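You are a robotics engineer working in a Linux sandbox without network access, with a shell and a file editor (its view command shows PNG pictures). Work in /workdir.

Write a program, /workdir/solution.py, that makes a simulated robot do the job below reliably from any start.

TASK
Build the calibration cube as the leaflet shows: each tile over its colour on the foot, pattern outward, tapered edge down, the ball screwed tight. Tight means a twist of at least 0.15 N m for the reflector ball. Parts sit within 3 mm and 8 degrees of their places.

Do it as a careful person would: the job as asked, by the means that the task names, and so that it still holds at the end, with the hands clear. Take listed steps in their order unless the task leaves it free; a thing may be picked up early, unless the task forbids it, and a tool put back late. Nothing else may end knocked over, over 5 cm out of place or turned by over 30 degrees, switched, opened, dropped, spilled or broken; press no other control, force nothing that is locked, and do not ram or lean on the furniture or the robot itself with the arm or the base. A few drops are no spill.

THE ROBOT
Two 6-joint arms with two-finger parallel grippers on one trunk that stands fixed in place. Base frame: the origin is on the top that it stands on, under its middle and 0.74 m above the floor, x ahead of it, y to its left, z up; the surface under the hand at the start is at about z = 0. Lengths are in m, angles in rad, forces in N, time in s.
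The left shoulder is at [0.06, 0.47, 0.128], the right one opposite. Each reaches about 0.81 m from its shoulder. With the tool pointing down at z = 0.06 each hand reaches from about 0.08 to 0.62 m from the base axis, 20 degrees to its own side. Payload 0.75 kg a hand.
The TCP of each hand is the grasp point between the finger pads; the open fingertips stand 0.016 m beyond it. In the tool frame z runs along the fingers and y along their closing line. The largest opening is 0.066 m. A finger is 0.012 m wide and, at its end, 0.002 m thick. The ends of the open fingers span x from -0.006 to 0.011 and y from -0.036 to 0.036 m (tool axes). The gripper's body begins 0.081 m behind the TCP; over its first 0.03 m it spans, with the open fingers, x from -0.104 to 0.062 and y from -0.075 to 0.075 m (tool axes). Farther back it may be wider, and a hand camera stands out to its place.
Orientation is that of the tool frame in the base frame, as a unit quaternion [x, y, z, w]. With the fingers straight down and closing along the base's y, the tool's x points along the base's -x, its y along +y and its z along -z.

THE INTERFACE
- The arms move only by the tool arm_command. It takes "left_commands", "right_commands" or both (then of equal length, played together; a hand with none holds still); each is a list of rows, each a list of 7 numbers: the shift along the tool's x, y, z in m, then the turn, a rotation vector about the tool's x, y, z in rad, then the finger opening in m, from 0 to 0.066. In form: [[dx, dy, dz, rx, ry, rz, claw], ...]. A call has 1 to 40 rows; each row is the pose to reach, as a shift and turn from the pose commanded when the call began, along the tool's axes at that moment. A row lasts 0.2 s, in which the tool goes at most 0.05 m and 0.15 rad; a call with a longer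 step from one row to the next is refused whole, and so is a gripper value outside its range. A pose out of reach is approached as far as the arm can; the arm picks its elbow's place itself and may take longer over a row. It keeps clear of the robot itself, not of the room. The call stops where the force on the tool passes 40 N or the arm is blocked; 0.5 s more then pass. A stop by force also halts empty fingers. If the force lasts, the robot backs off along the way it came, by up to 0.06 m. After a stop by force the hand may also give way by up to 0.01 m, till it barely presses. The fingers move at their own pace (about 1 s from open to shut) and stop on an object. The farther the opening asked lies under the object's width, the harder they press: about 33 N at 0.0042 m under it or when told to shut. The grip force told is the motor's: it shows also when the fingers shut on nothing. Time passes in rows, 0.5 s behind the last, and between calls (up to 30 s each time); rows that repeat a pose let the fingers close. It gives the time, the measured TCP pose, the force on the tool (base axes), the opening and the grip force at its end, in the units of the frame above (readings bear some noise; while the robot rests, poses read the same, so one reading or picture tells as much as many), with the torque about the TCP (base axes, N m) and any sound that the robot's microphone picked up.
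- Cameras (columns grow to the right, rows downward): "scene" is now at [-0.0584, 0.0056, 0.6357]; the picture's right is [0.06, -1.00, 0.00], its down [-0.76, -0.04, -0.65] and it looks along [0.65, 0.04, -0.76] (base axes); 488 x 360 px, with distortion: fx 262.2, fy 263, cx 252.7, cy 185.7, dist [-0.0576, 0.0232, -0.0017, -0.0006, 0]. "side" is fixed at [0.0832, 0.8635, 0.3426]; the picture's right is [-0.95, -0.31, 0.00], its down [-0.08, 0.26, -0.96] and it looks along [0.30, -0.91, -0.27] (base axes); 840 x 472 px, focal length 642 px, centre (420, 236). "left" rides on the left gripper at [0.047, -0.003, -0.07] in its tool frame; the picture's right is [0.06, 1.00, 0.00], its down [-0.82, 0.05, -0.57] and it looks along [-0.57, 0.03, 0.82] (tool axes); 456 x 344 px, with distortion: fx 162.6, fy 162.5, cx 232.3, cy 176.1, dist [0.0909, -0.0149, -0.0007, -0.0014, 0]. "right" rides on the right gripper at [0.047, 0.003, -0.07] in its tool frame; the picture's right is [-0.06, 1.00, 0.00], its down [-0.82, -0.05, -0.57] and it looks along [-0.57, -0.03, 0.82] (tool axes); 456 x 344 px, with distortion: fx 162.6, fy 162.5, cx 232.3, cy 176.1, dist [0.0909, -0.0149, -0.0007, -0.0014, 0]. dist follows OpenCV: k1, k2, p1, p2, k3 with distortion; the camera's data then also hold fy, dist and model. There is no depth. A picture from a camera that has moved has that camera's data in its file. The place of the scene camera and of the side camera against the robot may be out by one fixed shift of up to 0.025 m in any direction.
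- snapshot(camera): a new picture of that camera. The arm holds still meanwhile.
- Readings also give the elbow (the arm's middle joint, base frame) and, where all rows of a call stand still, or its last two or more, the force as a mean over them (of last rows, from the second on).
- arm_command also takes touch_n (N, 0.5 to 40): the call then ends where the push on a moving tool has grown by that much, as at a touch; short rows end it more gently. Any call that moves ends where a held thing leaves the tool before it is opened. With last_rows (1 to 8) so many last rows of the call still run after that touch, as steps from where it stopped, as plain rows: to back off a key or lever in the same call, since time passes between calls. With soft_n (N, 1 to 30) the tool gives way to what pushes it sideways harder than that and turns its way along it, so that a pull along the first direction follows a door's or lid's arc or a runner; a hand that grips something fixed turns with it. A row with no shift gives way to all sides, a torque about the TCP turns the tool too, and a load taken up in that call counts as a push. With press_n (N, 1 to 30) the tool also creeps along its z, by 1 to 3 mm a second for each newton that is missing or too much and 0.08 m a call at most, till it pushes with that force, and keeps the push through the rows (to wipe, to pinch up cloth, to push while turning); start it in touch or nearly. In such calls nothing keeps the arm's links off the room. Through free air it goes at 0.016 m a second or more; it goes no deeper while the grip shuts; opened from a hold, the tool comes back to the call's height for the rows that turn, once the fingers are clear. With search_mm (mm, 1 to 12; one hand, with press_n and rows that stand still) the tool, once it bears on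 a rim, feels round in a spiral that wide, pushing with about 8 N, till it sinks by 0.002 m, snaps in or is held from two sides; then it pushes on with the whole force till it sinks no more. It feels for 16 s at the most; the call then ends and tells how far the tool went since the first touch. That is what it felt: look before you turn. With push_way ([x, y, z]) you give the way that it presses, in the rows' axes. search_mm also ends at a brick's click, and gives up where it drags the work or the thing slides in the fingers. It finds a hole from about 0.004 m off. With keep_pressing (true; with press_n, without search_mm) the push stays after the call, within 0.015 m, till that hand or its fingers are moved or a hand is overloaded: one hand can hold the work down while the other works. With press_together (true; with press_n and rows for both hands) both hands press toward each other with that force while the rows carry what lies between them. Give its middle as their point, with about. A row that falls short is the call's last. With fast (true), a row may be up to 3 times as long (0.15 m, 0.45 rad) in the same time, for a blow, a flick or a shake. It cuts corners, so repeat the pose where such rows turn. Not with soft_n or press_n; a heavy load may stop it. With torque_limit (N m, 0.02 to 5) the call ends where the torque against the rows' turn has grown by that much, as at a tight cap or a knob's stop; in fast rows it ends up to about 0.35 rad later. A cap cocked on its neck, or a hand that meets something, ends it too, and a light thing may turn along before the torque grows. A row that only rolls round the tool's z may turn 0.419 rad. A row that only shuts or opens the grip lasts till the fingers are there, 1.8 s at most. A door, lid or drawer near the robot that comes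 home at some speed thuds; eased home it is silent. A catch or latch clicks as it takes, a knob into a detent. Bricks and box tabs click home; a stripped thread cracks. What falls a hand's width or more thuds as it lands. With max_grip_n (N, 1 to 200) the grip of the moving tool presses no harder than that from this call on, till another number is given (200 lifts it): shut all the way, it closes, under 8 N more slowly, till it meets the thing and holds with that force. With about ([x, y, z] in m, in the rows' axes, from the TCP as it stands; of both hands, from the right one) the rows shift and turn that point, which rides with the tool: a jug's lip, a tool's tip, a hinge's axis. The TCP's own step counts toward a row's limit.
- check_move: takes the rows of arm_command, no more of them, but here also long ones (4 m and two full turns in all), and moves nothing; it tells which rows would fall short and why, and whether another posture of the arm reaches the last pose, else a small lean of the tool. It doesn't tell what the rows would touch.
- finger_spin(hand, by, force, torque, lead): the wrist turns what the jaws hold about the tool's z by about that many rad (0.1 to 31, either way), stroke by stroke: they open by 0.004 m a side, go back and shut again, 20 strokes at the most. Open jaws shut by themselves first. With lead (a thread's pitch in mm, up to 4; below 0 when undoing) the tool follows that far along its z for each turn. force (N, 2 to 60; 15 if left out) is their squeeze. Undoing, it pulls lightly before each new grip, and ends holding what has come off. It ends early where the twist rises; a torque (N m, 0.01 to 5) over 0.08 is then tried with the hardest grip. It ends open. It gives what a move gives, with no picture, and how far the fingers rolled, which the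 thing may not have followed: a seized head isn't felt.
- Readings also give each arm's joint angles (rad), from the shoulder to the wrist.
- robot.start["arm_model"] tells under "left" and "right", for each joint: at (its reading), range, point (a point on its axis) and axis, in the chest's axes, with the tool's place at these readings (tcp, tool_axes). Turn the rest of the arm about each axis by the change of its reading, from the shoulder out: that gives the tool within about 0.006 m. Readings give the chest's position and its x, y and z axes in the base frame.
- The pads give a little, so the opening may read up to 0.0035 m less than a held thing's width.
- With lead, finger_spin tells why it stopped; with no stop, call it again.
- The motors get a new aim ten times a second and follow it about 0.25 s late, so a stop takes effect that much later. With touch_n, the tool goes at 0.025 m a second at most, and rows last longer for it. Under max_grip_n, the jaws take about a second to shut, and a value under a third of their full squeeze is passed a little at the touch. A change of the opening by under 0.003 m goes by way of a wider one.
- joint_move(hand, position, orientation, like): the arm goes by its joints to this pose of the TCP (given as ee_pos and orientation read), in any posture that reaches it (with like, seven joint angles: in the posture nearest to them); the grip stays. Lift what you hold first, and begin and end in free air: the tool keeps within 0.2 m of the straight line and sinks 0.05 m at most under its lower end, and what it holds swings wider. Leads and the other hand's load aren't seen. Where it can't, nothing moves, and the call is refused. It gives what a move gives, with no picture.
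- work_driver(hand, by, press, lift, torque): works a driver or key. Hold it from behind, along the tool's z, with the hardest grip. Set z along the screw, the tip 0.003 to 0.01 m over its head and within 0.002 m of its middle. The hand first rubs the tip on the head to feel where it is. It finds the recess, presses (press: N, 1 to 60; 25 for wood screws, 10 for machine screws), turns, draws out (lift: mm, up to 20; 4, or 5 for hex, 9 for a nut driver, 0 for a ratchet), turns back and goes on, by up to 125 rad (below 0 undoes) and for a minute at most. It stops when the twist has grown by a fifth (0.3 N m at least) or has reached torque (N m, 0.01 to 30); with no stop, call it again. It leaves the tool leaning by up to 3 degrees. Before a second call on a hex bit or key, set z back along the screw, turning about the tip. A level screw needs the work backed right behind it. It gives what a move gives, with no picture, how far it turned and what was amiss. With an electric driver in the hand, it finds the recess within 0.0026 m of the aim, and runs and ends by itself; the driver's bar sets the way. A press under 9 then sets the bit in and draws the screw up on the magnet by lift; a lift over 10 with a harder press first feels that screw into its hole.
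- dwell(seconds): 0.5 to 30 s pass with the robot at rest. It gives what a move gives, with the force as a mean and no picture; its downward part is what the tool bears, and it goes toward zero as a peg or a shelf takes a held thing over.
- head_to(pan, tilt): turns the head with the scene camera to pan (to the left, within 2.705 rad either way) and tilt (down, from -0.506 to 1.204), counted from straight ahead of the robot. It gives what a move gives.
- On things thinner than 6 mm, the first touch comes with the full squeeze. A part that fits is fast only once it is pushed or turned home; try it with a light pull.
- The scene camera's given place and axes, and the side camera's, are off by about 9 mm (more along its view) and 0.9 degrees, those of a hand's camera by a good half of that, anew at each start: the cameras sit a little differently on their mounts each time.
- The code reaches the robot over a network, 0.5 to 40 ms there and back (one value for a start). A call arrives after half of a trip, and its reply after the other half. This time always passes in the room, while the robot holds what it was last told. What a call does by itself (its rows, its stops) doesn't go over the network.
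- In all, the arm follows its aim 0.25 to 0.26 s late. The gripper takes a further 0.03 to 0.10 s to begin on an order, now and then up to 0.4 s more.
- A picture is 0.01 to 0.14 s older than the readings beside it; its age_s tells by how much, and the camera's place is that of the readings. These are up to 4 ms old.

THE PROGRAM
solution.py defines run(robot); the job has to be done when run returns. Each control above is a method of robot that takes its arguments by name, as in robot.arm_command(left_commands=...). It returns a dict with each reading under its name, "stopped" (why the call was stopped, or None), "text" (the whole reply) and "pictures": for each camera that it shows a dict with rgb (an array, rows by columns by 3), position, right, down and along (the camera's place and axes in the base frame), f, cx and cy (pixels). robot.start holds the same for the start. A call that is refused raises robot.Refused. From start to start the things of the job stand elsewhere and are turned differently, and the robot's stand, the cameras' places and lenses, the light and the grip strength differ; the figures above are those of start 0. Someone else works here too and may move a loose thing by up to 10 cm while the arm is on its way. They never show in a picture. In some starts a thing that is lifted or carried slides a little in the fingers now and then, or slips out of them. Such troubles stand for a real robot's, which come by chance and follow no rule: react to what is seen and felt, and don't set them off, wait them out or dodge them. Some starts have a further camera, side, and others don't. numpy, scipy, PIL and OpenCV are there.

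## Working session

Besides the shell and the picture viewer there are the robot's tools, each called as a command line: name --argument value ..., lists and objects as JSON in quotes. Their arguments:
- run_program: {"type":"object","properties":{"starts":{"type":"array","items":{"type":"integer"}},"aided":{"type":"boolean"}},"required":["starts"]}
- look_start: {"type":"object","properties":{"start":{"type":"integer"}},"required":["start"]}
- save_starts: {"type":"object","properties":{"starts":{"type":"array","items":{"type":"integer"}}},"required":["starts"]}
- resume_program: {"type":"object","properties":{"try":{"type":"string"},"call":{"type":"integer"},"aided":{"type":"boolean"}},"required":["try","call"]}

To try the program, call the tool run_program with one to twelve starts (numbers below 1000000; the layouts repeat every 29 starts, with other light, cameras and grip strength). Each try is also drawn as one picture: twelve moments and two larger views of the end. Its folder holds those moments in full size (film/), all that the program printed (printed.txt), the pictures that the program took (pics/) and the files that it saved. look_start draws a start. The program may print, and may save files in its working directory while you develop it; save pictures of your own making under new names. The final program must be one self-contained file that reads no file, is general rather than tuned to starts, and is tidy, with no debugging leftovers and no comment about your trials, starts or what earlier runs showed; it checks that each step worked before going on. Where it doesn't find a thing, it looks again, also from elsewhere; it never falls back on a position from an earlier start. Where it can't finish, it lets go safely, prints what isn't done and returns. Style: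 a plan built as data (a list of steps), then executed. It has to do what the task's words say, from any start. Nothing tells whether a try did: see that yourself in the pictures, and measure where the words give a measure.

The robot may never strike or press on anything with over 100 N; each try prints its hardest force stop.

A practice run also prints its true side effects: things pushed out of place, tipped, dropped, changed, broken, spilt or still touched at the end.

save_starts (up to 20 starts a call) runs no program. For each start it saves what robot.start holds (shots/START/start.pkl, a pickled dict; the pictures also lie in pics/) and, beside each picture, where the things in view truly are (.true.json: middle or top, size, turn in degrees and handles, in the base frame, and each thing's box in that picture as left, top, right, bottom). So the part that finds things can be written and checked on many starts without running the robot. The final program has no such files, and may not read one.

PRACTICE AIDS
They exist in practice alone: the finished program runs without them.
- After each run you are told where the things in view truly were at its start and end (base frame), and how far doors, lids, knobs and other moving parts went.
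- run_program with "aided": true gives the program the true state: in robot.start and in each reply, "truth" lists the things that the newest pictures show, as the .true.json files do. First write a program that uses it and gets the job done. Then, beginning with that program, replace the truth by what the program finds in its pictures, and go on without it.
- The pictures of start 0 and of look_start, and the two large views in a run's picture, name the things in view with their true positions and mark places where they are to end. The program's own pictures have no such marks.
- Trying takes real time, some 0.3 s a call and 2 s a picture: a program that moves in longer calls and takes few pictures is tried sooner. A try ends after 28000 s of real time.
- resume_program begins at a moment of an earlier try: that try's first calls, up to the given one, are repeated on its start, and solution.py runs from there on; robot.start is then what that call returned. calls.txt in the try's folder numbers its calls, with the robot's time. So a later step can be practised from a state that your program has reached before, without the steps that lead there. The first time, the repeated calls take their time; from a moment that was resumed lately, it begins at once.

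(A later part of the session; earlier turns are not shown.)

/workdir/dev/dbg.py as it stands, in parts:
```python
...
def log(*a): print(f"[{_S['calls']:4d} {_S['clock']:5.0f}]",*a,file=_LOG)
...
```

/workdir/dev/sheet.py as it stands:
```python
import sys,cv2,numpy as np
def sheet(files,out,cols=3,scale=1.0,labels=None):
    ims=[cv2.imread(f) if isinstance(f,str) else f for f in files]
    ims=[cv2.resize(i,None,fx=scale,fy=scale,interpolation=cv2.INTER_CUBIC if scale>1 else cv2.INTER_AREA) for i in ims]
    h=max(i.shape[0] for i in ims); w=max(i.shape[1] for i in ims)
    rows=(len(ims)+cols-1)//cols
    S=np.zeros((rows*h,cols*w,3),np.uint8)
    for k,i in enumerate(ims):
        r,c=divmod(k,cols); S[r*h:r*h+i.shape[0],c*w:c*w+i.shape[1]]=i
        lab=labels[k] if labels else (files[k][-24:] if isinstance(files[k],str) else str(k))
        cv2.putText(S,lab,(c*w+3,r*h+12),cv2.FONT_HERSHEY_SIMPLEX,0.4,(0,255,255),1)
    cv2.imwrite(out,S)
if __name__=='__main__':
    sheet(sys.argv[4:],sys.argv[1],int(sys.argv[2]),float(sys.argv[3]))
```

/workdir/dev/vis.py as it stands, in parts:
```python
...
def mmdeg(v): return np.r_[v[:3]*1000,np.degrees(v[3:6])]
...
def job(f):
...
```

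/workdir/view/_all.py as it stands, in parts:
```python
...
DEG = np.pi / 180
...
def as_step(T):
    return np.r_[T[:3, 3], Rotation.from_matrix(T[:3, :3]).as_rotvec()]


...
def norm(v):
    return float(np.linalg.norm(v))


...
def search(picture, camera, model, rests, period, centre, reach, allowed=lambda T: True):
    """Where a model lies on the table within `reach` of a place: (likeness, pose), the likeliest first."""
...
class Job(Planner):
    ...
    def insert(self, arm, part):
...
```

```bash
cd /workdir; cat src/[1-9]*.py > solution.py; ls runs/039_start133/*.pkl | grep step; grep -n "===== 6" runs/039_start133/log.txt; awk '/===== 6/{f=1} f' runs/039_start133/log.txt | cut -c1-260 | head -150
```

```text
runs/039_start133/step0_0.pkl
runs/039_start133/step1_20.pkl
runs/039_start133/step2_50.pkl
runs/039_start133/step3_80.pkl
runs/039_start133/step4_115.pkl
runs/039_start133/step5_148.pkl
runs/039_start133/step6_175.pkl
runs/039_start133/step6_203.pkl
runs/039_start133/step6_226.pkl
runs/039_start133/step6_233.pkl
runs/039_start133/step6_258.pkl
runs/039_start133/step6_263.pkl
269:[ 175   455] ===== 6 put the lid on
307:[ 203   521] ===== 6 put the lid on
369:[ 226   572] ===== 6 put the lid on
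376:[ 233   595] ===== 6 put the lid on
409:[ 258   669] ===== 6 put the lid on
420:[ 263   680] ===== 6 put the lid on
[ 175   455] ===== 6 put the lid on
[ 175   455]   choose lid left  cost 2.2 [ -1.8   3.1  28.4  76.4 132.3 -20.5] lean 30 slant 30
[ 177   464]   travel left [ 69.  -8. 133. -36.  51.  96.]
[ 178   464]      measure s069 lid 1 1.0 [-0.8 -2.4 -0.8 -0.   0.6  1.1] mid [303.9 238.2   8.7] tilt 1
[ 180   468]      measure s070 lid 1 1.0 [-0.1  0.2  0.1 -0.  -0.1 -0.2] mid [303.8 238.4   8.8] tilt 1
[ 182   472]      measure s071 lid 1 1.0 [-0.2  0.   0.1  0.  -0.1  0.2] mid [303.6 238.4   8.9] tilt 0
[ 183   476]   settle [ 0.7 -0.5 -1.2 -0.  -0.1 -0.3]
[ 184   477]   take lid F [0.1, 0.0, 0.5] Mz -0.03 w 20.2
[ 185   481]       TRUTH cube lid [0.294, 0.233, 0.031] yaw 156.0 tilt 1
[ 186   483]       TRUTH cube lid [0.292, 0.235, 0.06] yaw 156.0 tilt 2
[ 187   483]      measure s072 lid 27 0.99 [ 0.1  0.  -0.1  0.2 -0.1 -0.1] mid [301.2 243.1  59.3] tilt 2
[ 187   483]   check_hold True [ -2.4   4.1  29.   76.3 132.2 -20.5]
[ 188   487]       TRUTH cube lid [0.337, -0.066, 0.169] yaw 90.0 tilt 1
[ 188   487]   travel left [63. 30. 57. -0. 62.  4.]
[ 189   487]      fit s073 119/120 92/128 154/168 [0.2 0.7 0.1 0.  0.3 0. ] [-0.1  0.1  0.3 -0.1 -0.1 -0.7] [ 0.2  0.  -0.2 -0.1  0.   0.1]
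[ 190   491]       TRUTH cube lid [0.339, -0.07, 0.158] yaw 89.0 tilt 1
[ 191   491]      fit s074 118/119 81/124 160/182 [-0.6  0.6  0.3  0.1  0.1  0. ] [-0.1  0.2  0.3 -0.1 -0.1 -0.7] [ 0.1 -0.  -0.2 -0.1  0.1 -0.2]
[ 191   491]   bring 42.0  seen [ 0.9  1.9 36.5  1.   0.4  0.1] F [-1.0, 1.5, -0.9] Mz 0.0 w 20.0
[ 192   496]       TRUTH cube lid [0.337, -0.072, 0.148] yaw 89.0 tilt 0
[ 193   496]      fit s075 139/141 71/121 171/195 [-0.4  0.2 -0.   0.1  0.2 -0.1] [-0.1  0.2  0.5 -0.1 -0.2 -0.6] [ 0.3 -0.5 -0.6 -1.3  0.1 -0.8]
[ 193   496]      fit s075 139/141 76/124 172/195 [-0.6  0.3  0.   0.1  0.2 -0.1] [-0.1  0.2  0.5 -0.1 -0.2 -0.6] [ 0.3 -0.6 -0.7 -1.4  0.2 -0.8]
[ 193   496]   bring 31.5  seen [-1.6  0.  26.4  1.1 -0.2  1.2] F [0.5, 1.1, -1.5] Mz 0.0 w 20.0
[ 194   502]       TRUTH cube lid [0.339, -0.073, 0.152] yaw 88.0 tilt 1
[ 195   502]      fit s076 111/111 73/117 164/190 [-0.1  0.2  0.3  0.1  0.1 -0. ] [-0.1  0.2  0.3 -0.1 -0.1 -0.7] [-0.4  0.5  1.   1.3 -0.3  0.7]
[ 195   502]   bring 31.5  seen [ 1.2 -2.  30.  -0.7  0.5 -1.1] F [0.3, -1.6, -0.1] Mz 0.0 w 20.0
[ 196   507]       TRUTH cube lid [0.337, -0.072, 0.15] yaw 89.0 tilt 0
[ 197   507]      fit s077 134/136 70/116 171/194 [-0.3  0.2  0.   0.   0.1 -0.1] [-0.1  0.3  0.5 -0.1 -0.2 -0.6] [ 0.   0.1 -0.1  0.1  0.1  0. ]
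[ 197   507]   bring 31.5  seen [-0.8 -0.9 27.5  0.1  0.2 -0.5] F [1.9, -1.8, -1.0] Mz 0.02 w 20.0
[ 198   511]       TRUTH cube lid [0.338, -0.071, 0.143] yaw 90.0 tilt 0
[ 199   511]      fit s078 153/155 53/102 191/204 [-0.2  0.2  0.1  0.1 -0.1  0. ] [-0.1  0.3  0.4 -0.1 -0.2 -0.7] [ 0.4  0.3 -1.9 -0.7  1.3  0.2]
[ 199   511]      fit s078 153/155 93/141 180/191 [-0.2  0.2  0.1  0.1 -0.1  0. ] [-0.1  0.3  0.4 -0.1 -0.2 -0.7] [ 5.2  2.5 -6.9  0.7 -1.4 -0.4]
[ 199   511]   bring 20.5 guided seen [-1.4  7.8 23.9 -1.5  0.1  0.2] F [-1.2, 3.2, -1.5] Mz -0.02 w 20.0
[ 200   516]       TRUTH cube lid [0.34, -0.075, 0.144] yaw 94.0 tilt 9
[ 201   516]      fit s079 124/127 69/129 155/169 [ 0.2  0.2 -0.1  0.1 -0.  -0.1] [-0.1  0.2  0.4 -0.  -0.1 -0.7] [ 3.3 -0.3 -2.4  0.2  0.2 -0.3]
[ 201   516]      fit s079 124/127 42/114 169/187 [ 0.2  0.2 -0.1  0.1 -0.  -0.1] [-0.1  0.2  0.4 -0.1 -0.1 -0.7] [-1.  -0.5  2.8 -4.   2.1 -2.9]
[ 201   516]   TROUBLE in bring the lid is not seen in the fingers
[ 201   516] recover
[ 203   521]       TRUTH cube lid [0.339, -0.074, 0.199] yaw 94.0 tilt 9
[ 203   521] ===== 6 put the lid on
[ 204   521]      measure s080 lid 27 0.69 [-0.6 -1.9 -0.2 10.9  4.2  5.5] mid [348.5 -62.3 201.8] tilt 11
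[ 204   521]   check_hold True [ -1.8   2.4  25.6  77.8 120.8 -29.1]
[ 205   524]       TRUTH cube lid [0.337, -0.077, 0.163] yaw 88.0 tilt 2
[ 205   524]   travel left [62. 24. 73.  5. 42. -6.]
[ 206   524]      fit s081 25/25 114/117 132/159 [ 0.3 -0.2  1.   0.2  0.1  0.1] [-0.   0.1  0.1  0.  -0.  -0.9] [-1.4 -0.9  4.4  1.5 -1.7 -0.4]
[ 207   528]       TRUTH cube lid [0.339, -0.07, 0.163] yaw 89.0 tilt 0
[ 208   528]      fit s082 46/46 103/119 147/165 [-0.3  0.2 -0.1  0.   0.   0.1] [-0.   0.   0.3 -0.  -0.1 -0.9] [ 0.1  0.  -0.2  0.   0.3 -0.1]
[ 208   528]   bring 42.0  seen [ 1.   1.6 41.1  0.4  0.4  0.3] F [0.7, -1.5, -0.5] Mz -0.01 w 19.6
[ 209   533]       TRUTH cube lid [0.336, -0.073, 0.158] yaw 89.0 tilt 1
[ 210   533]      fit s083 56/57 96/116 136/171 [ 0.   0.2  0.1 -0.1  0.1 -0. ] [-0.   0.   0.3 -0.  -0.  -0.9] [ 0.1  0.1 -0.3 -0.1  0.4  0.1]
[ 210   533]   bring 31.5  seen [-1.6 -1.  36.   0.1 -0.  -0.3] F [1.7, -1.9, 0.8] Mz -0.03 w 19.6
[ 212   538]      fit s084 41/42 97/117 137/166 [-0.3 -0.4  0.1 -0.   0.   0. ] [-0.   0.   0.2  0.  -0.  -0.9] [ 0.   0.  -0.1 -0.1  0.  -0. ]
[ 212   538]   bring 31.5  seen [-0.4 -1.8 34.8 -0.5 -0.1 -0. ] F [-0.8, -0.2, -0.2] Mz 0.01 w 19.6
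[ 213   542]       TRUTH cube lid [0.337, -0.071, 0.154] yaw 89.0 tilt 1
[ 214   542]      fit s085 57/58 90/116 155/181 [-0.2 -0.1 -0.1 -0.   0.1 -0.1] [-0.1 -0.   0.2  0.1 -0.1 -0.8] [ 0.   0.   0.   0.   0.2 -0.3]
[ 214   542]   bring 31.5  seen [-0.3  0.8 32.1  0.1  0.3  0.4] F [-0.6, 2.6, -1.0] Mz 0.03 w 19.6
[ 215   547]       TRUTH cube lid [0.338, -0.072, 0.146] yaw 89.0 tilt 1
[ 216   547]      fit s086 66/67 73/111 164/198 [-0.1  0.1 -0.1  0.1 -0.   0.2] [-0.  -0.1  0.2 -0.  -0.1 -0.9] [-0.1 -0.   0.2 -0.  -0.2  0.1]
[ 216   547]   bring 22.5 guided seen [ 0.7 -0.2 24.  -0.  -0.3 -0.1] F [-0.8, 1.9, -0.3] Mz -0.02 w 19.6
[ 217   551]       TRUTH cube lid [0.337, -0.071, 0.138] yaw 89.0 tilt 1
[ 218   551]      fit s087 88/91 68/116 190/235 [ 0.   0.5 -0.1 -0.1  0.1 -0.2] [ 0.   0.2  0.4 -0.1  0.  -0.7] [ 0.   0.1 -0.1  0.1 -0.1  0.1]
[ 218   551]      fit s087 88/91 74/134 178/202 [-0.   0.5 -0.1 -0.1  0.1 -0.2] [ 0.   0.2  0.5 -0.   0.  -0.7] [ 6.4  2.  -6.9 -0.4 -4.5 -1.3]
[ 218   551]   bring 17.0 guided seen [-1.8  8.6 17.6 -4.5 -1.5  1.1] F [-0.7, 1.1, -0.1] Mz -0.01 w 19.6
[ 219   556]       TRUTH cube frame [0.338, -0.076, 0.09] yaw -91.0 tilt 2
[ 219   556]       TRUTH red marker tile [0.313, -0.076, 0.093] yaw -91.0 tilt 2
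[ 219   556]       TRUTH green marker tile [0.338, -0.101, 0.092] yaw -1.0 tilt 3
[ 219   556]       TRUTH blue marker tile [0.363, -0.076, 0.093] yaw 89.0 tilt 2
[ 219   556]       TRUTH yellow marker tile [0.339, -0.051, 0.094] yaw 179.0 tilt 3
[ 219   556]       TRUTH cube lid [0.339, -0.079, 0.14] yaw 88.0 tilt 3
[ 219   556]       TRUTH target foot [0.338, -0.075, 0.072] yaw -90.0 tilt 2
[ 220   556]      fit s088 88/89 61/118 178/187 [ 4.5  2.  -0.8  0.6 -1.4 -0.5] [ 0.1 -0.2  0.6  0.5  0.2 -0.6] [ 0.9 -0.1 -0.6 -0.1  0.  -0.8]
[ 220   556]      fit s088 88/89 55/110 173/187 [ 5.8  2.2 -1.4  0.7 -2.  -0.5] [ 0.   0.2  0.4  0.1  0.1 -0.7] [ 1.   0.1 -0.7  0.1  1.2 -1.4]
[ 220   556]   bring 10.6 guided seen [-1.1  4.6 18.7 -0.3  1.   1.3] F [-7.0, 14.4, 6.7] Mz -0.02 w 19.6
[ 221   561]       TRUTH cube frame [0.338, -0.082, 0.094] yaw -91.0 tilt 6
[ 221   561]       TRUTH red marker tile [0.313, -0.082, 0.097] yaw -91.0 tilt 6
[ 221   561]       TRUTH green marker tile [0.338, -0.107, 0.094] yaw -1.0 tilt 6
[ 221   561]       TRUTH blue marker tile [0.363, -0.082, 0.097] yaw 89.0 tilt 6
[ 221   561]       TRUTH yellow marker tile [0.339, -0.057, 0.099] yaw 179.0 tilt 6
[ 221   561]       TRUTH cube lid [0.339, -0.088, 0.142] yaw 87.0 tilt 3
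[ 221   561]       TRUTH target foot [0.338, -0.08, 0.075] yaw -90.0 tilt 6
[ 222   561]      fit s089 39/58 68/143 78/188 [ 1.   0.3  0.2  0.   0.2 -0.3] [ 0.4  0.1  0.4  0.  -0.7 -2.1] [-0.1 -0.  -0.2 -0.3  0.9  0.1]
[ 222   561]      fit s089 62/64 69/140 126/199 [10.7  5.2 -5.   0.9 -3.2 -2.2] [ 0.  -0.1 -1.3  0.2  0.1  0.2] [-0.1 -0.  -0.1 -0.4  0.7  0.1]
[ 222   561]   bring 10.6 guided seen [-1.7  0.4 21.  -0.8 -0.3  0.4] F [-5.5, 10.5, 5.7] Mz 0.0 w 19.6
[ 223   566]       TRUTH cube frame [0.338, -0.087, 0.096] yaw -91.0 tilt 9
[ 223   566]       TRUTH red marker tile [0.313, -0.087, 0.099] yaw -91.0 tilt 9
[ 223   566]       TRUTH green marker tile [0.338, -0.112, 0.095] yaw -1.0 tilt 9
[ 223   566]       TRUTH blue marker tile [0.364, -0.087, 0.099] yaw 89.0 tilt 9
[ 223   566]       TRUTH yellow marker tile [0.339, -0.062, 0.103] yaw 179.0 tilt 9
[ 223   566]       TRUTH cube lid [0.339, -0.095, 0.144] yaw 87.0 tilt 4
[ 223   566]       TRUTH target foot [0.338, -0.084, 0.077] yaw -90.0 tilt 9
[ 224   566]      fit s090 39/50 69/142 77/183 [-0.1  0.9  0.4  0.3 -0.  -0. ] [ 0.3 -0.1  0.9 -0.3 -0.6 -1.6] [ 0.4  0.2 -0.6 -0.   1.1 -0.2]
[ 224   566]      fit s090 45/52 54/150 103/172 [10.1  6.3 -8.2  1.2 -4.  -1.6] [ 0.2 -0.  -0.7  0.5 -0.6  0.3] [ 0.2 -0.   1.1 -0.1 -5.8  0.5]
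[ 224   566]   TROUBLE in bring the lid is not seen in the fingers
[ 224   566] recover
[ 226   572]       TRUTH cube frame [0.338, -0.073, 0.088] yaw -90.0 tilt 0
[ 226   572]       TRUTH red marker tile [0.313, -0.072, 0.091] yaw -90.0 tilt 0
[ 226   572]       TRUTH green marker tile [0.338, -0.098, 0.091] yaw 0.0 tilt 0
[ 226   572]       TRUTH blue marker tile [0.363, -0.072, 0.091] yaw 90.0 tilt 0
[ 226   572]       TRUTH yellow marker tile [0.338, -0.047, 0.091] yaw 180.0 tilt 0
[ 226   572]       TRUTH cube lid [0.341, -0.095, 0.191] yaw 87.0 tilt 4
[ 226   572]       TRUTH target foot [0.338, -0.073, 0.069] yaw -90.0 tilt 0
[ 226   572] ===== 6 put the lid on
[ 227   579]       TRUTH cube lid [0.154, 0.143, 0.078] yaw 133.0 tilt 4
[ 227   579]   travel left [ 96.  -3. 128. -45.  55.  98.]
[ 228   582]       TRUTH cube lid [0.154, 0.143, 0.024] yaw 132.0 tilt 4
[ 229   583]       TRUTH cube lid [0.151, 0.143, 0.009] yaw 132.0 tilt 0
[ 231   590]   set_down
[ 231   590] recover
[ 233   595] ===== 6 put the lid on
[ 236   600]      fit s091 70/70 [ 0.3  0.8  2.4  0.3 -0.1 -0.4]
[ 236   600]   find_foot [343.9 -65.    0.    0.    0.   -0.4]
[ 236   600]   candidates lid [156.1 150.7   9.5]t180 [158.1 152.8   9.5]t0 [156.1 150.7   9.5]t180 [139.3 148.6   9.5]t0
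[ 237   616]   travel left [ 69.  -7. 121.  11.  55. -42.]
[ 238   616]   candidates lid [163.5 168.6   9.5]t0 [163.5 172.8   9.5]t180 [163.5 172.8   9.5]t180 [163.5 164.2   9.5]t0
[ 238   616]      measure s092 lid 4 1.0 [-1.2 -1.3 -3.4 -0.9  0.4 -0.5] mid [162.4 167.4   6.1] tilt 1
[ 238   616]   identify True
[ 238   616]   choose lid right  cost 2.2 [ -3.1  -1.8  28.4 -39.  145.5  10.4] lean 30 slant 29
[ 240   628]   travel right [83. 35. 71. -8. 49. 14.]
[ 241   628]      measure s093 lid 1 0
[ 241   628]   candidates lid [157.8 146.1   9.5]t0 [158.5 153.1   9.5]t0 [155.8 153.1   9.5]t0
[ 241   628]      measure s093 lid 1 1.0 [ 0.9  3.4 -2.8 -0.4  0.2  1.8] mid [158.7 149.6   6.7] tilt 0
[ 241   628]   choose lid right  cost 1 [ -0.9  -0.5  28.1 -41.5 155.1   7.3] lean 20 slant 20
[ 242   630]   travel right [82. 40. 59. -6. 66. 14.]
[ 243   630]      measure s094 lid 1 1.0 [-0.2 -0.5 -0.1 -0.1  0.2  0.1] mid [158.6 149.2   6.6] tilt 1
[ 245   634]      measure s095 lid 1 1.0 [ 0.1  0.   0.1 -0.1 -0.1 -0.1] mid [158.7 149.2   6.8] tilt 1
[ 247   638]      measure s096 lid 1 1.0 [ 0.1  0.  -0.1  0.2 -0.2 -0.1] mid [158.8 149.2   6.6] tilt 0
[ 250   651]       TRUTH cube lid [0.151, 0.137, 0.009] yaw 133.0 tilt 0
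[ 250   651]   settle [ 0.3 -0.1  0.3  0.1  0.1  0.1]
[ 251   652]   take lid F [0.3, -2.3, 0.0] Mz 0.0 w 19.6
[ 252   656]       TRUTH cube lid [0.151, 0.136, 0.021] yaw 134.0 tilt 1
[ 253   657]       TRUTH cube lid [0.152, 0.134, 0.039] yaw 134.0 tilt 3
[ 254   657]      measure s097 lid 27 1.0 [-1.7 -4.9  0.  -0.   0.3  2. ] mid [158.7 141.   36.1] tilt 3
[ 254   657]   check_hold True [  3.4   1.9  28.  -38.8 155.6   6.6]
[ 255   661]       TRUTH cube lid [0.342, -0.057, 0.166] yaw 90.0 tilt 0
[ 255   661]   travel right [ 59.  18.  75. -13.  72.  36.]
[ 256   661]      fit s098 9/66 70/116 12/81 [ 1.1  0.4  1.2 -0.2 -0.3  0.3] [-0.   0.   0.2 -0.1  0.2  0.7] [ 0.3 -0.6 -0.9 -2.3  0.6 -0.7]
[ 256   661]      fit s098 16/71 63/115 24/95 [-0.   2.8  6.6  0.7  0.8 -0.7] [-0.  -0.1 -0.1  0.1  0.   1.7] [-0.7 -0.3 -1.1 -1.4  1.8 -2.3]
[ 256   661]      fit s098 21/270 107/161 6/49 [ 0.1  2.8  1.9  0.9  2.2 -4.5] [-0.  -0.   0.2 -0.  -0.  -0.5] [ 0.6 -0.8 -1.8 -0.3  1.9  0.2]
[ 256   661]      fit s098 34/122 107/145 14/37 [ 8.6  0.8 -0.6 -0.3 -3.7  7. ] [-0.   0.  -0.  -0.  -0.   2.5] [ 0.6 -0.8 -1.9 -0.2  1.9  0.3]
[ 256   661] recover
[ 258   669]       TRUTH cube lid [0.34, -0.058, 0.207] yaw 91.0 tilt 1
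[ 258   669] ===== 6 put the lid on
[ 259   669]      measure s099 lid 27 0.87 [-0.1 -0.   0.2 -0.1  0.1  0.4] mid [346.9 -49.6 205.8] tilt 1
[ 259   669]   check_hold True [  3.4   1.9  28.  -38.8 155.6   6.6]
[ 260   672]       TRUTH cube lid [0.342, -0.057, 0.171] yaw 90.0 tilt 1
[ 260   672]   travel right [ 59.  18.  75. -13.  72.  36.]
[ 261   672]      fit s100 12/80 79/119 6/86 [ 1.4  0.3  2.4 -0.2  0.1 -0.8] [ 0. -0.  0.  0.  0. -1.] [ 0.1  0.1 -0.2 -0.2 -0.  -0.4]
[ 261   672]      fit s100 16/69 59/119 20/91 [2.  3.7 8.8 1.6 0.6 1. ] [-0.1 -0.1  0.2  0.1  0.1 -0.1] [-0.5  0.1 -0.9  0.2  1.2 -2. ]
[ 261   672]      fit s100 19/265 87/157 7/57 [10.5 -3.4  3.1 -0.7 -2.  -0.5] [-0.   0.   0.1  0.   0.   1. ] [ 1.1 -1.6 -3.5 -0.9  2.8  0.2]
[ 261   672]      fit s100 23/109 78/144 6/35 [-1.8  0.1  0.2  1.   1.1  2.8] [0.  0.1 0.1 0.1 0.  0.2] [ 1.  -1.4 -4.9  2.   3.4  0.2]
[ 261   672] recover
```

```bash
cd /workdir; cat > view/t2.py <<'E'
import sys; sys.path.insert(0,'/workdir/dev')
from vis import *
for n in (73,87,88,89,90,91,98):
    J=job(f'runs/039_start133/s{n:03d}.pkl')
    print(n,mmdeg(as_step(J.foot)),[np.r_[a.bias[:6]/DEG,a.bias[6:]*1000].round(1) for a in J.arms])
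E
python3 view/t2.py
```

```text
73 [345.978 -63.021   0.      0.      0.     -0.238] [array([ 0.5,  0.6, -0.4, -0.9,  0.7, -0.4, 11.4, 10.8,  1.1]), array([-0.2,  0. , -0.6,  1.9, -2.8, -2.3, -3.3,  3.8, -1.4])]
87 [347.433 -64.105   0.      0.      0.      0.046] [array([ 0.5,  0.6, -0.3, -0.8,  0.9, -0.5, 14. ,  9.3,  1.9]), array([-0.2,  0. , -0.6,  1.9, -2.8, -2.3, -3.3,  3.8, -1.4])]
88 [347.47  -64.296   0.      0.      0.     -0.099] [array([ 0.4,  0.7, -0.3, -0.8,  0.9, -0.5, 13.9,  9.3,  2.1]), array([-0.2,  0. , -0.6,  1.9, -2.8, -2.3, -3.3,  3.8, -1.4])]
89 [347.632 -60.941   0.      0.      0.      0.026] [array([ 0.4,  0.7, -0.7, -0.6,  0.8, -0.4, 13.2, 15.3, -2.2]), array([-0.2,  0. , -0.6,  1.9, -2.8, -2.3, -3.3,  3.8, -1.4])]
90 [349.274 -55.606   0.      0.      0.     -0.558] [array([ 0.1,  0.6, -1.2, -0.2,  0.7, -0.1, 11.8, 26.4, -8.5]), array([-0.2,  0. , -0.6,  1.9, -2.8, -2.3, -3.3,  3.8, -1.4])]
91 [350.282 -49.392   0.      0.      0.     -0.611] [array([ -0.1,   0.4,  -1.9,   0.2,   0.5,   0. ,  10.8,  39.3, -14.7]), array([-0.2,  0. , -0.6,  1.9, -2.8, -2.3, -3.3,  3.8, -1.4])]
98 [350.282 -49.392   0.      0.      0.     -0.611] [array([ -0.1,   0.4,  -1.9,   0.2,   0.5,   0. ,  10.8,  39.3, -14.7]), array([-0.2,  0. , -0.6,  1.9, -2.8, -2.3, -3.3,  3.8, -1.4])]
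```

```bash
cd /workdir; ls -d runs/*/ | while read d; do [ -f $d/log.txt ] && echo -n "$(basename $d) "; done; echo; cat > view/t3.py <<'E'
import glob,re,numpy as np
np.set_printoptions(precision=1,suppress=True,linewidth=200)
rows=[]
for f in sorted(glob.glob('/workdir/runs/0[23]*/log.txt')):
    L=open(f).read().split('\n'); last=None; step=''
    for l in L:
        if '=====' in l: step=l.split('=====')[1][:24]
        m=re.search(r'fit (s\d+) ([\d/ ]+) \[([^\]]*)\]',l)
        if m: last=(m[1],m[2],np.array(m[3].split(),float))
        if ' bring ' in l and 'seen [' in l and last is not None:
            F=np.array(re.search(r'F \[([^\]]*)\]',l)[1].split(','),float)
            miss=np.array(re.search(r'seen \[([^\]]*)\]',l)[1].split(),float)
            rows.append((f.split('/')[-2],step,last[0],'guided' in l,np.linalg.norm(last[2][:3]),np.linalg.norm(last[2][3:]),np.linalg.norm(F[:2]),F[2],np.linalg.norm(miss[:2]),last[1]))
for g in (False,True):
    R=[r for r in rows if r[3]==g]; a=np.array([r[4:9] for r in R])
    print(g,len(R),np.percentile(a,[50,90,99,100],axis=0))
    for r in R:
        if r[4]>2.5 or r[5]>1.0 or r[6]>9: print('   ',r[:3],np.round(r[4:9],1),r[9])
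E
python3 view/t3.py
```

```text
019_start2 019_start4 019_start6 020_start4 020_start6 021_start1 021_start2 021_start4 021_start6 022_start3 022_start5 022_start6 022_start7 023_start5 024_start10 024_start11 024_start12 024_start13 024_start14 024_start15 024_start8 024_start9 025_start14 026_start11 026_start12 026_start15 026_start9 027_start12 028_start16 028_start17 028_start18 029_start18 029_start19 029_start20 029_start21 030_start19 030_start22 030_start23 030_start24 030_start25 030_start26 032_start40 032_start41 032_start43 032_start44 032_start45 032_start46 033_start43 033_start45 033_start55 033_start57 033_start58 033_start64 034_start55 034_start58 034_start59 034_start60 034_start61 034_start66 037_start130 039_start133 
False 980 [[ 0.5  0.2  2.5  0.2  0.9]
 [ 1.1  0.3  6.5  1.6  1.9]
 [ 1.9  0.5 10.6  5.4  3.4]
 [ 6.7  0.7 14.7 19.3  7.2]]
    ('021_start6', ' 3 slide the red tile in', 's035') [0.7 0.2 9.9 0.  1.7] 90/90 279/325 143/145
    ('021_start6', ' 4 slide the yellow tile', 's050') [ 0.3  0.1  9.  -2.4  2.1] 75/77 128/132 124/125
    ('022_start3', ' 1 put the frame on the ', 's014') [0.9 0.1 9.  0.7 0.6] 270/275 194/206
    ('022_start6', ' 3 slide the red tile in', 's034') [ 1.1  0.1 11.9  1.5  2. ] 70/70 317/343 164/164
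    ('022_start6', ' 5 slide the blue tile i', 's055') [ 0.4  0.2 13.6  2.5  1. ] 0/0 93/124 199/215
    ('022_start6', ' 5 slide the blue tile i', 's056') [ 0.3  0.1 10.5  0.9  0.6] 0/0 94/125 177/203
    ('022_start7', ' 5 slide the blue tile i', 's057') [ 2.5  0.4  3.7 -0.8  1.9] 155/155 135/136 94/103
    ('024_start11', ' 5 slide the blue tile i', 's064') [ 0.7  0.1 10.  -4.2  1.1] 150/150 80/87 95/100
    ('024_start11', ' 5 slide the blue tile i', 's066') [ 0.6  0.2 13.9  3.7  0.4] 164/164 98/100 109/121
    ('024_start14', ' 5 slide the blue tile i', 's066') [2.7 0.4 5.3 2.4 3.5] 9/9 133/140 123/137
    ('024_start14', ' 7 set the ball on the r', 's093') [2.6 0.3 0.8 0.4 2.9] 207/207 43/52 60/60
    ('024_start8', ' 3 slide the red tile in', 's038') [0.5 0.3 9.2 2.1 0.6] 234/234 214/214 73/74
    ('026_start11', ' 5 slide the blue tile i', 's075') [ 0.7  0.2 14.7  2.1  1.5] 159/159 107/109 103/114
    ('026_start11', ' 5 slide the blue tile i', 's076') [0.5 0.2 9.4 1.  0.7] 164/166 109/112 103/119
    ('028_start17', ' 6 put the lid on', 's091') [ 3.6  0.1  3.4 -0.9  2.6] 64/64 86/96 139/143
    ('032_start40', ' 1 put the frame on the ', 's014') [0.5 0.1 9.5 1.4 1.8] 220/220 295/299
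    ('032_start40', ' 5 slide the blue tile i', 's078') [ 0.5  0.2 10.8  3.1  0.7] 166/166 150/151 115/125
    ('032_start41', ' 3 slide the red tile in', 's041') [ 0.9  0.3 11.2  0.9  2.2] 120/123 279/323 108/114
    ('032_start41', ' 5 slide the blue tile i', 's076') [ 0.9  0.2  9.3 -3.8  0.2] 34/36 137/141 121/128
    ('032_start44', ' 7 set the ball on the r', 's092') [ 3.   0.2  2.3 -1.3  4.7] 57/61 48/62 95/96
    ('032_start45', ' 3 slide the red tile in', 's041') [ 0.4  0.1 10.4  1.4  1.2] 66/66 366/376 176/176
    ('032_start45', ' 5 slide the blue tile i', 's066') [6.7 0.4 5.4 2.4 7.2] 23/26 144/146 119/126
    ('033_start45', ' 3 slide the red tile in', 's048') [ 0.6  0.2 14.1  0.1  0.5] 79/79 360/366 160/163
    ('033_start45', ' 5 slide the blue tile i', 's075') [ 0.2  0.1 11.3  0.4  1.1] 0/0 133/138 175/181
    ('033_start45', ' 5 slide the blue tile i', 's076') [ 0.2  0.1 11.8  0.7  1.9] 0/0 134/138 179/188
    ('034_start55', ' 3 slide the red tile in', 's037') [0.5 0.1 9.8 1.3 1.9] 107/110 294/322 98/101
    ('034_start58', ' 3 slide the red tile in', 's037') [0.3 0.1 9.2 0.5 0.3] 60/60 345/345 127/128
    ('034_start61', ' 6 put the lid on', 's078') [ 0.5  0.3 10.   1.9  1.2] 180/181 83/95 203/204
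    ('037_start130', ' 3 slide the red tile in', 's038') [ 0.8  0.2 11.4  1.6  1. ] 246/248 259/259 80/82
True 1040 [[ 0.4  0.1  2.7  0.3  0.6]
 [ 0.8  0.3  6.7  3.3  1.4]
 [ 1.5  0.7 13.  10.4  3. ]
 [12.9  4.  18.3 30.1  8.8]]
    ('022_start6', ' 4 slide the yellow tile', 's047') [0.4 0.3 9.7 1.5 0.9] 34/34 102/111 168/193
    ('024_start12', ' 6 put the lid on', 's093') [0.1 0.1 9.4 6.4 0.4] 187/190 78/88 239/241
    ('024_start12', ' 6 put the lid on', 's094') [ 0.2  0.1 10.6  7.8  0.5] 185/188 78/88 231/236
    ('024_start12', ' 6 put the lid on', 's099') [ 0.2  0.1 13.9  8.   0.6] 181/185 76/87 233/236
    ('024_start12', ' 6 put the lid on', 's100') [ 0.2  0.  11.1  7.4  0.4] 177/180 75/87 231/234
    ('024_start12', ' 6 put the lid on', 's103') [0.2 0.1 9.2 9.7 2. ] 171/174 64/64 230/235
    ('026_start11', ' 5 slide the blue tile i', 's078') [0.5 0.1 9.5 0.9 0.2] 171/172 101/110 109/130
    ('026_start11', ' 5 slide the blue tile i', 's079') [ 0.3  0.2 11.   1.8  0.7] 172/172 98/104 123/142
    ('028_start16', ' 5 slide the blue tile i', 's085') [ 0.2  0.1  9.4 -2.1  0.4] 7/7 123/131 140/144
    ('028_start16', ' 5 slide the blue tile i', 's097') [ 1.3  1.2  1.2 -0.7  2.4] 0/0 76/86 188/210
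    ('032_start41', ' 5 slide the blue tile i', 's078') [ 0.4  0.1 10.8  1.2  0.4] 0/0 86/103 135/190
    ('032_start45', ' 3 slide the red tile in', 's049') [ 0.2  0.2 10.4  0.8  0.7] 118/118 332/333 153/168
    ('033_start45', ' 3 slide the red tile in', 's049') [0.5 0.2 9.6 1.4 0.2] 94/94 347/349 140/142
    ('033_start45', ' 5 slide the blue tile i', 's077') [ 0.2  0.1 10.   1.6  0.5] 0/0 128/134 191/214
    ('033_start45', ' 5 slide the blue tile i', 's078') [ 0.2  0.   9.1 -3.   0.5] 0/0 133/139 185/194
    ('033_start45', ' 5 slide the blue tile i', 's082') [ 0.5  0.4 12.8  1.4  1. ] 0/0 115/118 228/269
    ('033_start45', ' 5 slide the blue tile i', 's085') [ 0.8  0.2  9.9 -0.1  0.7] 0/0 101/104 282/330
    ('033_start55', ' 6 put the lid on', 's086') [ 0.4  0.1 13.  15.5  1.7] 219/224 100/115 88/88
    ('033_start55', ' 6 put the lid on', 's087') [ 0.2  0.2 15.8 15.   1.6] 220/226 99/114 90/91
    ('033_start55', ' 6 put the lid on', 's088') [ 0.6  0.  16.8 15.8  1.5] 214/219 98/116 92/92
    ('033_start55', ' 6 put the lid on', 's089') [ 2.1  0.7 14.6 19.3  0.1] 209/212 99/116 91/92
    ('033_start55', ' 6 put the lid on', 's090') [ 2.4  0.8 12.9 18.   0.3] 207/211 105/119 95/98
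    ('033_start58', ' 4 slide the yellow tile', 's055') [ 0.7  0.1 10.8  0.3  0.7] 28/28 90/96 162/186
    ('033_start64', ' 4 slide the yellow tile', 's063') [ 0.5  0.3 12.1  2.2  1.4] 31/32 73/82 189/214
    ('033_start64', ' 5 slide the blue tile i', 's084') [ 0.3  0.2 10.5 -1.8  0.4] 100/100 55/68 82/94
    ('033_start64', ' 6 put the lid on', 's102') [ 6.7  2.  15.5  1.7  0.2] 70/76 66/88 101/101
    ('033_start64', ' 6 put the lid on', 's103') [ 5.2  2.  13.1  1.4  2.8] 71/77 69/83 104/104
    ('034_start55', ' 5 slide the blue tile i', 's077') [ 0.6  0.2  9.2 -2.7  0.5] 76/76 68/74 42/55
    ('034_start58', ' 3 slide the red tile in', 's038') [ 0.3  0.  13.3 -0.1  0.3] 77/77 311/312 127/131
    ('034_start59', ' 7 set the ball on the r', 's110') [ 0.4  0.1 11.   4.9  1.2] 187/188 53/61 175/177
    ('034_start61', ' 7 set the ball on the r', 's098') [0.3 0.1 9.4 6.8 2.4] 182/183 47/51 176/177
    ('034_start66', ' 6 put the lid on', 's093') [ 1.8  0.6 18.3 11.4  1.4] 202/206 79/97 207/214
    ('034_start66', ' 6 put the lid on', 's094') [ 3.8  1.3 13.1  9.8  1.5] 206/209 74/75 201/206
    ('034_start66', ' 7 set the ball on the r', 's105') [ 0.3  0.2 13.6  0.5  1.2] 199/200 46/63 186/187
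    ('037_start130', ' 3 slide the red tile in', 's041') [0.9 0.1 9.6 1.9 0.6] 246/247 256/256 82/83
    ('039_start133', ' 6 put the lid on', 's088') [ 6.4  2.2 16.   6.7  4.7] 88/89 55/110 173/187
    ('039_start133', ' 6 put the lid on', 's089') [12.9  4.  11.9  5.7  1.7] 62/64 69/140 126/199
```

```bash
cd /workdir; for r in 033_start64 034_start66 033_start55; do echo "#### $r"; awk '/===== 6/{f=1} /===== 7/{f=0} f' runs/$r/log.txt | grep -E "bring|TRUTH (cube lid|target)|TROUBLE|choose|is_seated|recover" | cut -c1-150; done
```

```text
#### 033_start64
[ 225   641]   choose lid right  cost 2.2 [  0.    3.5  28.4 110.4 110.4 -29.6] lean 30 slant 30
[ 234   666]       TRUTH cube lid [0.362, -0.099, 0.026] yaw 160.0 tilt 1
[ 235   667]       TRUTH cube lid [0.361, -0.102, 0.049] yaw 160.0 tilt 2
[ 237   673]       TRUTH cube lid [0.29, 0.078, 0.17] yaw -89.0 tilt 0
[ 239   678]       TRUTH cube lid [0.29, 0.076, 0.156] yaw -93.0 tilt 1
[ 240   678]   bring 42.0  seen [ 2.  -1.5 33.8 -1.2 -0.1  0.3] F [0.5, 0.2, -0.7] Mz -0.01 w 20.9
[ 241   683]       TRUTH cube lid [0.288, 0.077, 0.152] yaw -93.0 tilt 0
[ 242   683]   bring 31.5  seen [ 0.  -0.5 29.4 -0.2  0.1 -0.1] F [-0.4, -1.4, -2.0] Mz -0.05 w 20.9
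[ 243   687]       TRUTH cube lid [0.288, 0.077, 0.145] yaw -93.0 tilt 0
[ 244   687]   bring 22.4 guided seen [-0.7 -0.6 22.4 -0.1  0.2  0.6] F [-1.9, -2.4, -1.6] Mz -0.01 w 20.9
[ 245   692]       TRUTH cube lid [0.288, 0.078, 0.142] yaw -93.0 tilt 1
[ 246   692]   bring 15.4 guided seen [-0.2  0.6 19.5  0.3 -0.3  0.3] F [0.6, 2.2, 1.8] Mz 0.02 w 20.9
[ 247   696]       TRUTH cube lid [0.288, 0.078, 0.139] yaw -93.0 tilt 1
[ 248   696]   bring 12.5 guided seen [ 0.2  0.3 16.3  0.4 -0.3  0.1] F [-1.2, -0.3, -0.7] Mz 0.01 w 20.9
[ 249   700]       TRUTH cube lid [0.287, 0.077, 0.134] yaw -93.0 tilt 1
[ 250   700]   bring 9.3 guided seen [-0.7  0.  12.1  0.3  0.1 -0.3] F [-2.2, -3.0, -1.7] Mz -0.03 w 20.9
[ 252   705]   bring 9.0  seen [-0.6 -0.  12.1  0.5 -0.2  0.3] F [-2.1, -3.3, -0.5] Mz 0.0 w 20.9
[ 253   710]       TRUTH cube lid [0.288, 0.078, 0.128] yaw -92.0 tilt 1
[ 254   710]   bring 0.0 guided seen [ 0.3 -1.   6.7  2.2  0.5  0.3] F [-1.4, -2.2, 0.3] Mz 0.02 w 20.9
[ 255   714]       TRUTH cube lid [0.288, 0.079, 0.124] yaw -93.0 tilt 1
[ 256   714]   bring -0.3 guided seen [ 0.4 -4.4  3.2  3.4 -1.6 -0.8] F [-2.3, -5.7, -0.2] Mz 0.01 w 20.9
[ 257   718]       TRUTH cube lid [0.288, 0.085, 0.125] yaw -92.0 tilt 3
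[ 257   718]       TRUTH target foot [0.288, 0.082, 0.072] yaw -90.0 tilt 3
[ 258   718]   bring -3.0 guided seen [-0.   0.2  1.6  1.1 -0.1  0.3] F [-5.6, -14.4, 1.7] Mz 0.01 w 20.9
[ 260   723]   bring -3.0 guided seen [ 0.1  2.8  0.7 -1.8  0.5  1. ] F [-4.8, -12.2, 1.4] Mz 0.01 w 20.9
[ 261   724]       TRUTH cube lid [0.288, 0.079, 0.122] yaw -90.0 tilt 0
[ 261   724]       TRUTH target foot [0.288, 0.078, 0.069] yaw -90.0 tilt 0
[ 265   732]   is_seated lid True
#### 034_start66
[ 193   486]   choose lid left  cost 1 [ -0.9  -0.5  28.1 -41.5 155.1   7.3] lean 20 slant 20
[ 203   513]       TRUTH cube lid [0.442, 0.206, 0.023] yaw 106.0 tilt 1
[ 204   514]       TRUTH cube lid [0.438, 0.21, 0.044] yaw 105.0 tilt 3
[ 206   520]       TRUTH cube lid [0.339, -0.017, 0.169] yaw -2.0 tilt 1
[ 208   524]       TRUTH cube lid [0.338, -0.021, 0.156] yaw -2.0 tilt 2
[ 209   524]   bring 42.0  seen [-0.4  0.4 33.7  0.2  1.7 -2.1] F [-1.5, 2.1, -1.5] Mz 0.0 w 20.3
[ 210   529]       TRUTH cube lid [0.338, -0.022, 0.149] yaw 0.0 tilt 0
[ 211   529]   bring 31.5  seen [ 0.1  0.2 27.2  0.1  0.2 -0.2] F [3.5, -6.0, 0.8] Mz 0.02 w 20.3
[ 212   533]       TRUTH cube lid [0.339, -0.021, 0.142] yaw 1.0 tilt 0
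[ 213   533]   bring 20.2 guided seen [-0.1  0.6 20.1  1.2 -0.8  1.8] F [1.2, -3.1, -1.0] Mz 0.02 w 20.3
[ 214   538]       TRUTH cube lid [0.339, -0.022, 0.134] yaw -1.0 tilt 1
[ 215   538]   bring 13.1 guided seen [-0.2  2.1 12.9 -1.9 -0.1 -0.2] F [-0.3, 0.0, -1.4] Mz -0.01 w 20.3
[ 216   542]       TRUTH cube lid [0.343, -0.025, 0.148] yaw 1.0 tilt 1
[ 217   542]   bring 9.0  seen [ 4.7 -3.2 25.6  0.7  1.6 -0.5] F [1.6, -1.1, 9.8] Mz -0.04 w 20.3
[ 219   547]   bring 9.0  seen [ 4.6 -2.8 26.  -1.6 -0.8  0.6] F [1.9, -1.8, 11.8] Mz -0.04 w 20.0
[ 221   551]   bring 9.0  seen [ 4.1 -2.1 25.9 -1.5 -0.9  0.3] F [1.7, -3.0, 19.3] Mz 0.01 w 20.0
[ 223   556]   bring 0.0 guided seen [ 4.3 -2.8 25.7  0.3 -0.4  1.3] F [1.4, -0.2, 30.1] Mz 0.03 w 20.0
[ 225   560]   bring 0.0 guided seen [ 3.6 -3.1 26.1 -2.9 -2.   0.8] F [1.6, -1.1, 28.5] Mz 0.05 w 20.0
[ 226   564]       TRUTH cube lid [0.338, -0.021, 0.125] yaw 6.0 tilt 6
[ 227   564]   bring 0.0 guided seen [ 1.3 -0.6  2.4 -3.5 -0.7  3.6] F [9.8, -15.5, 11.4] Mz -0.01 w 19.4
[ 228   569]       TRUTH cube lid [0.338, -0.018, 0.125] yaw 4.0 tilt 4
[ 228   569]       TRUTH target foot [0.338, -0.02, 0.071] yaw -90.0 tilt 2
[ 229   569]   bring -3.0 guided seen [ 1.   1.1  1.1 -0.7 -1.9  3.9] F [8.3, -10.1, 9.8] Mz 0.02 w 19.4
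[ 230   570]       TRUTH cube lid [0.338, -0.021, 0.122] yaw 4.0 tilt 1
[ 234   578]   is_seated lid True
#### 033_start55
[ 186   467]   choose lid left  cost 0.2 [ -0.   -1.5  27.3 122.  122.  -10.7] lean 10 slant 10
[ 196   495]       TRUTH cube lid [0.12, 0.076, 0.027] yaw -67.0 tilt 1
[ 197   496]       TRUTH cube lid [0.118, 0.079, 0.051] yaw -67.0 tilt 2
[ 199   500]       TRUTH cube lid [0.337, 0.032, 0.171] yaw -84.0 tilt 1
[ 201   504]       TRUTH cube lid [0.338, 0.028, 0.16] yaw -90.0 tilt 0
[ 202   504]   bring 42.0  seen [-0.4  0.2 38.2  0.1  0.5  0.2] F [-1.7, 1.3, -0.7] Mz 0.02 w 20.6
[ 203   508]       TRUTH cube lid [0.339, 0.028, 0.151] yaw -90.0 tilt 0
[ 204   508]   bring 31.5  seen [ 0.4 -0.3 28.6  0.3  0.1  0.3] F [2.9, -3.5, 0.6] Mz -0.02 w 20.6
[ 205   513]       TRUTH cube lid [0.339, 0.028, 0.141] yaw -91.0 tilt 0
[ 206   513]   bring 21.6 guided seen [ 0.5  0.  19.2  0.2  0.1 -0.1] F [0.8, -2.2, -0.2] Mz -0.02 w 20.6
[ 207   517]       TRUTH cube lid [0.338, 0.028, 0.131] yaw -91.0 tilt 1
[ 208   517]   bring 12.2 guided seen [ 0.1  1.   9.8 -2.1  0.5 -0.3] F [1.6, -2.2, -0.3] Mz 0.01 w 20.6
[ 209   522]       TRUTH cube lid [0.339, 0.027, 0.134] yaw -90.0 tilt 2
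[ 210   522]   bring 9.0  seen [ 0.1  1.9 13.5 -1.4  0.4 -0.3] F [-3.4, 4.7, 1.8] Mz 0.02 w 20.6
[ 211   527]       TRUTH cube lid [0.339, 0.026, 0.144] yaw -89.0 tilt 5
[ 212   527]   bring 9.0  seen [ 1.1 -1.6 21.1  4.4 -1.5  1.4] F [-0.6, 1.8, 15.1] Mz -0.03 w 20.6
[ 213   532]       TRUTH cube lid [0.339, 0.027, 0.132] yaw -90.0 tilt 0
[ 214   532]   bring 9.0  seen [ 0.2  1.4 10.9 -2.5  1.  -0.5] F [-0.7, 1.7, 7.6] Mz 0.01 w 20.6
[ 216   536]   bring 0.0 guided seen [ 0.1  1.7 10.8 -0.6 -0.7  0.1] F [-6.0, 11.5, 15.5] Mz 0.02 w 20.6
[ 218   541]   bring 0.0 guided seen [ 0.3  1.6 10.7 -0.5 -0.4  0.1] F [-7.8, 13.7, 15.0] Mz 0.02 w 20.6
[ 220   545]   bring 0.0 guided seen [-0.1  1.5 10.7 -0.4 -0.6  0.2] F [-8.2, 14.7, 15.8] Mz 0.03 w 20.6
[ 222   550]   bring 0.0 guided seen [ 0.   0.1 10.9 -0.4 -0.4  0.3] F [-7.5, 12.5, 19.3] Mz 0.01 w 20.6
[ 223   554]       TRUTH cube lid [0.339, 0.024, 0.133] yaw -90.0 tilt 2
[ 224   554]   bring 0.0 guided seen [-0.  -0.3 10.6  0.  -0.3  0.7] F [-5.8, 11.5, 18.0] Mz 0.01 w 20.6
[ 225   559]       TRUTH cube lid [0.339, 0.027, 0.127] yaw -90.0 tilt 3
[ 226   559]   bring 9.0  seen [-0.2  1.   5.1  3.1 -0.6  0.4] F [-2.4, 4.4, 2.9] Mz -0.01 w 20.6
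[ 227   564]       TRUTH cube lid [0.339, 0.027, 0.123] yaw -91.0 tilt 2
[ 228   564]   bring 9.0  seen [-0.5  0.1  0.9  0.9  1.1 -0.1] F [-3.1, 4.7, -1.2] Mz 0.01 w 20.6
[ 230   569]   bring 9.0  seen [-0.  -0.2  2.2  0.6  0.7 -0.1] F [-1.3, 3.5, -1.3] Mz 0.0 w 20.6
[ 232   574]   bring -3.0 guided seen [ 0.2 -0.4 -0.2 -0.   0.2 -0.1] F [-3.0, 3.8, 5.8] Mz -0.07 w 20.6
[ 237   583]   is_seated lid True
```

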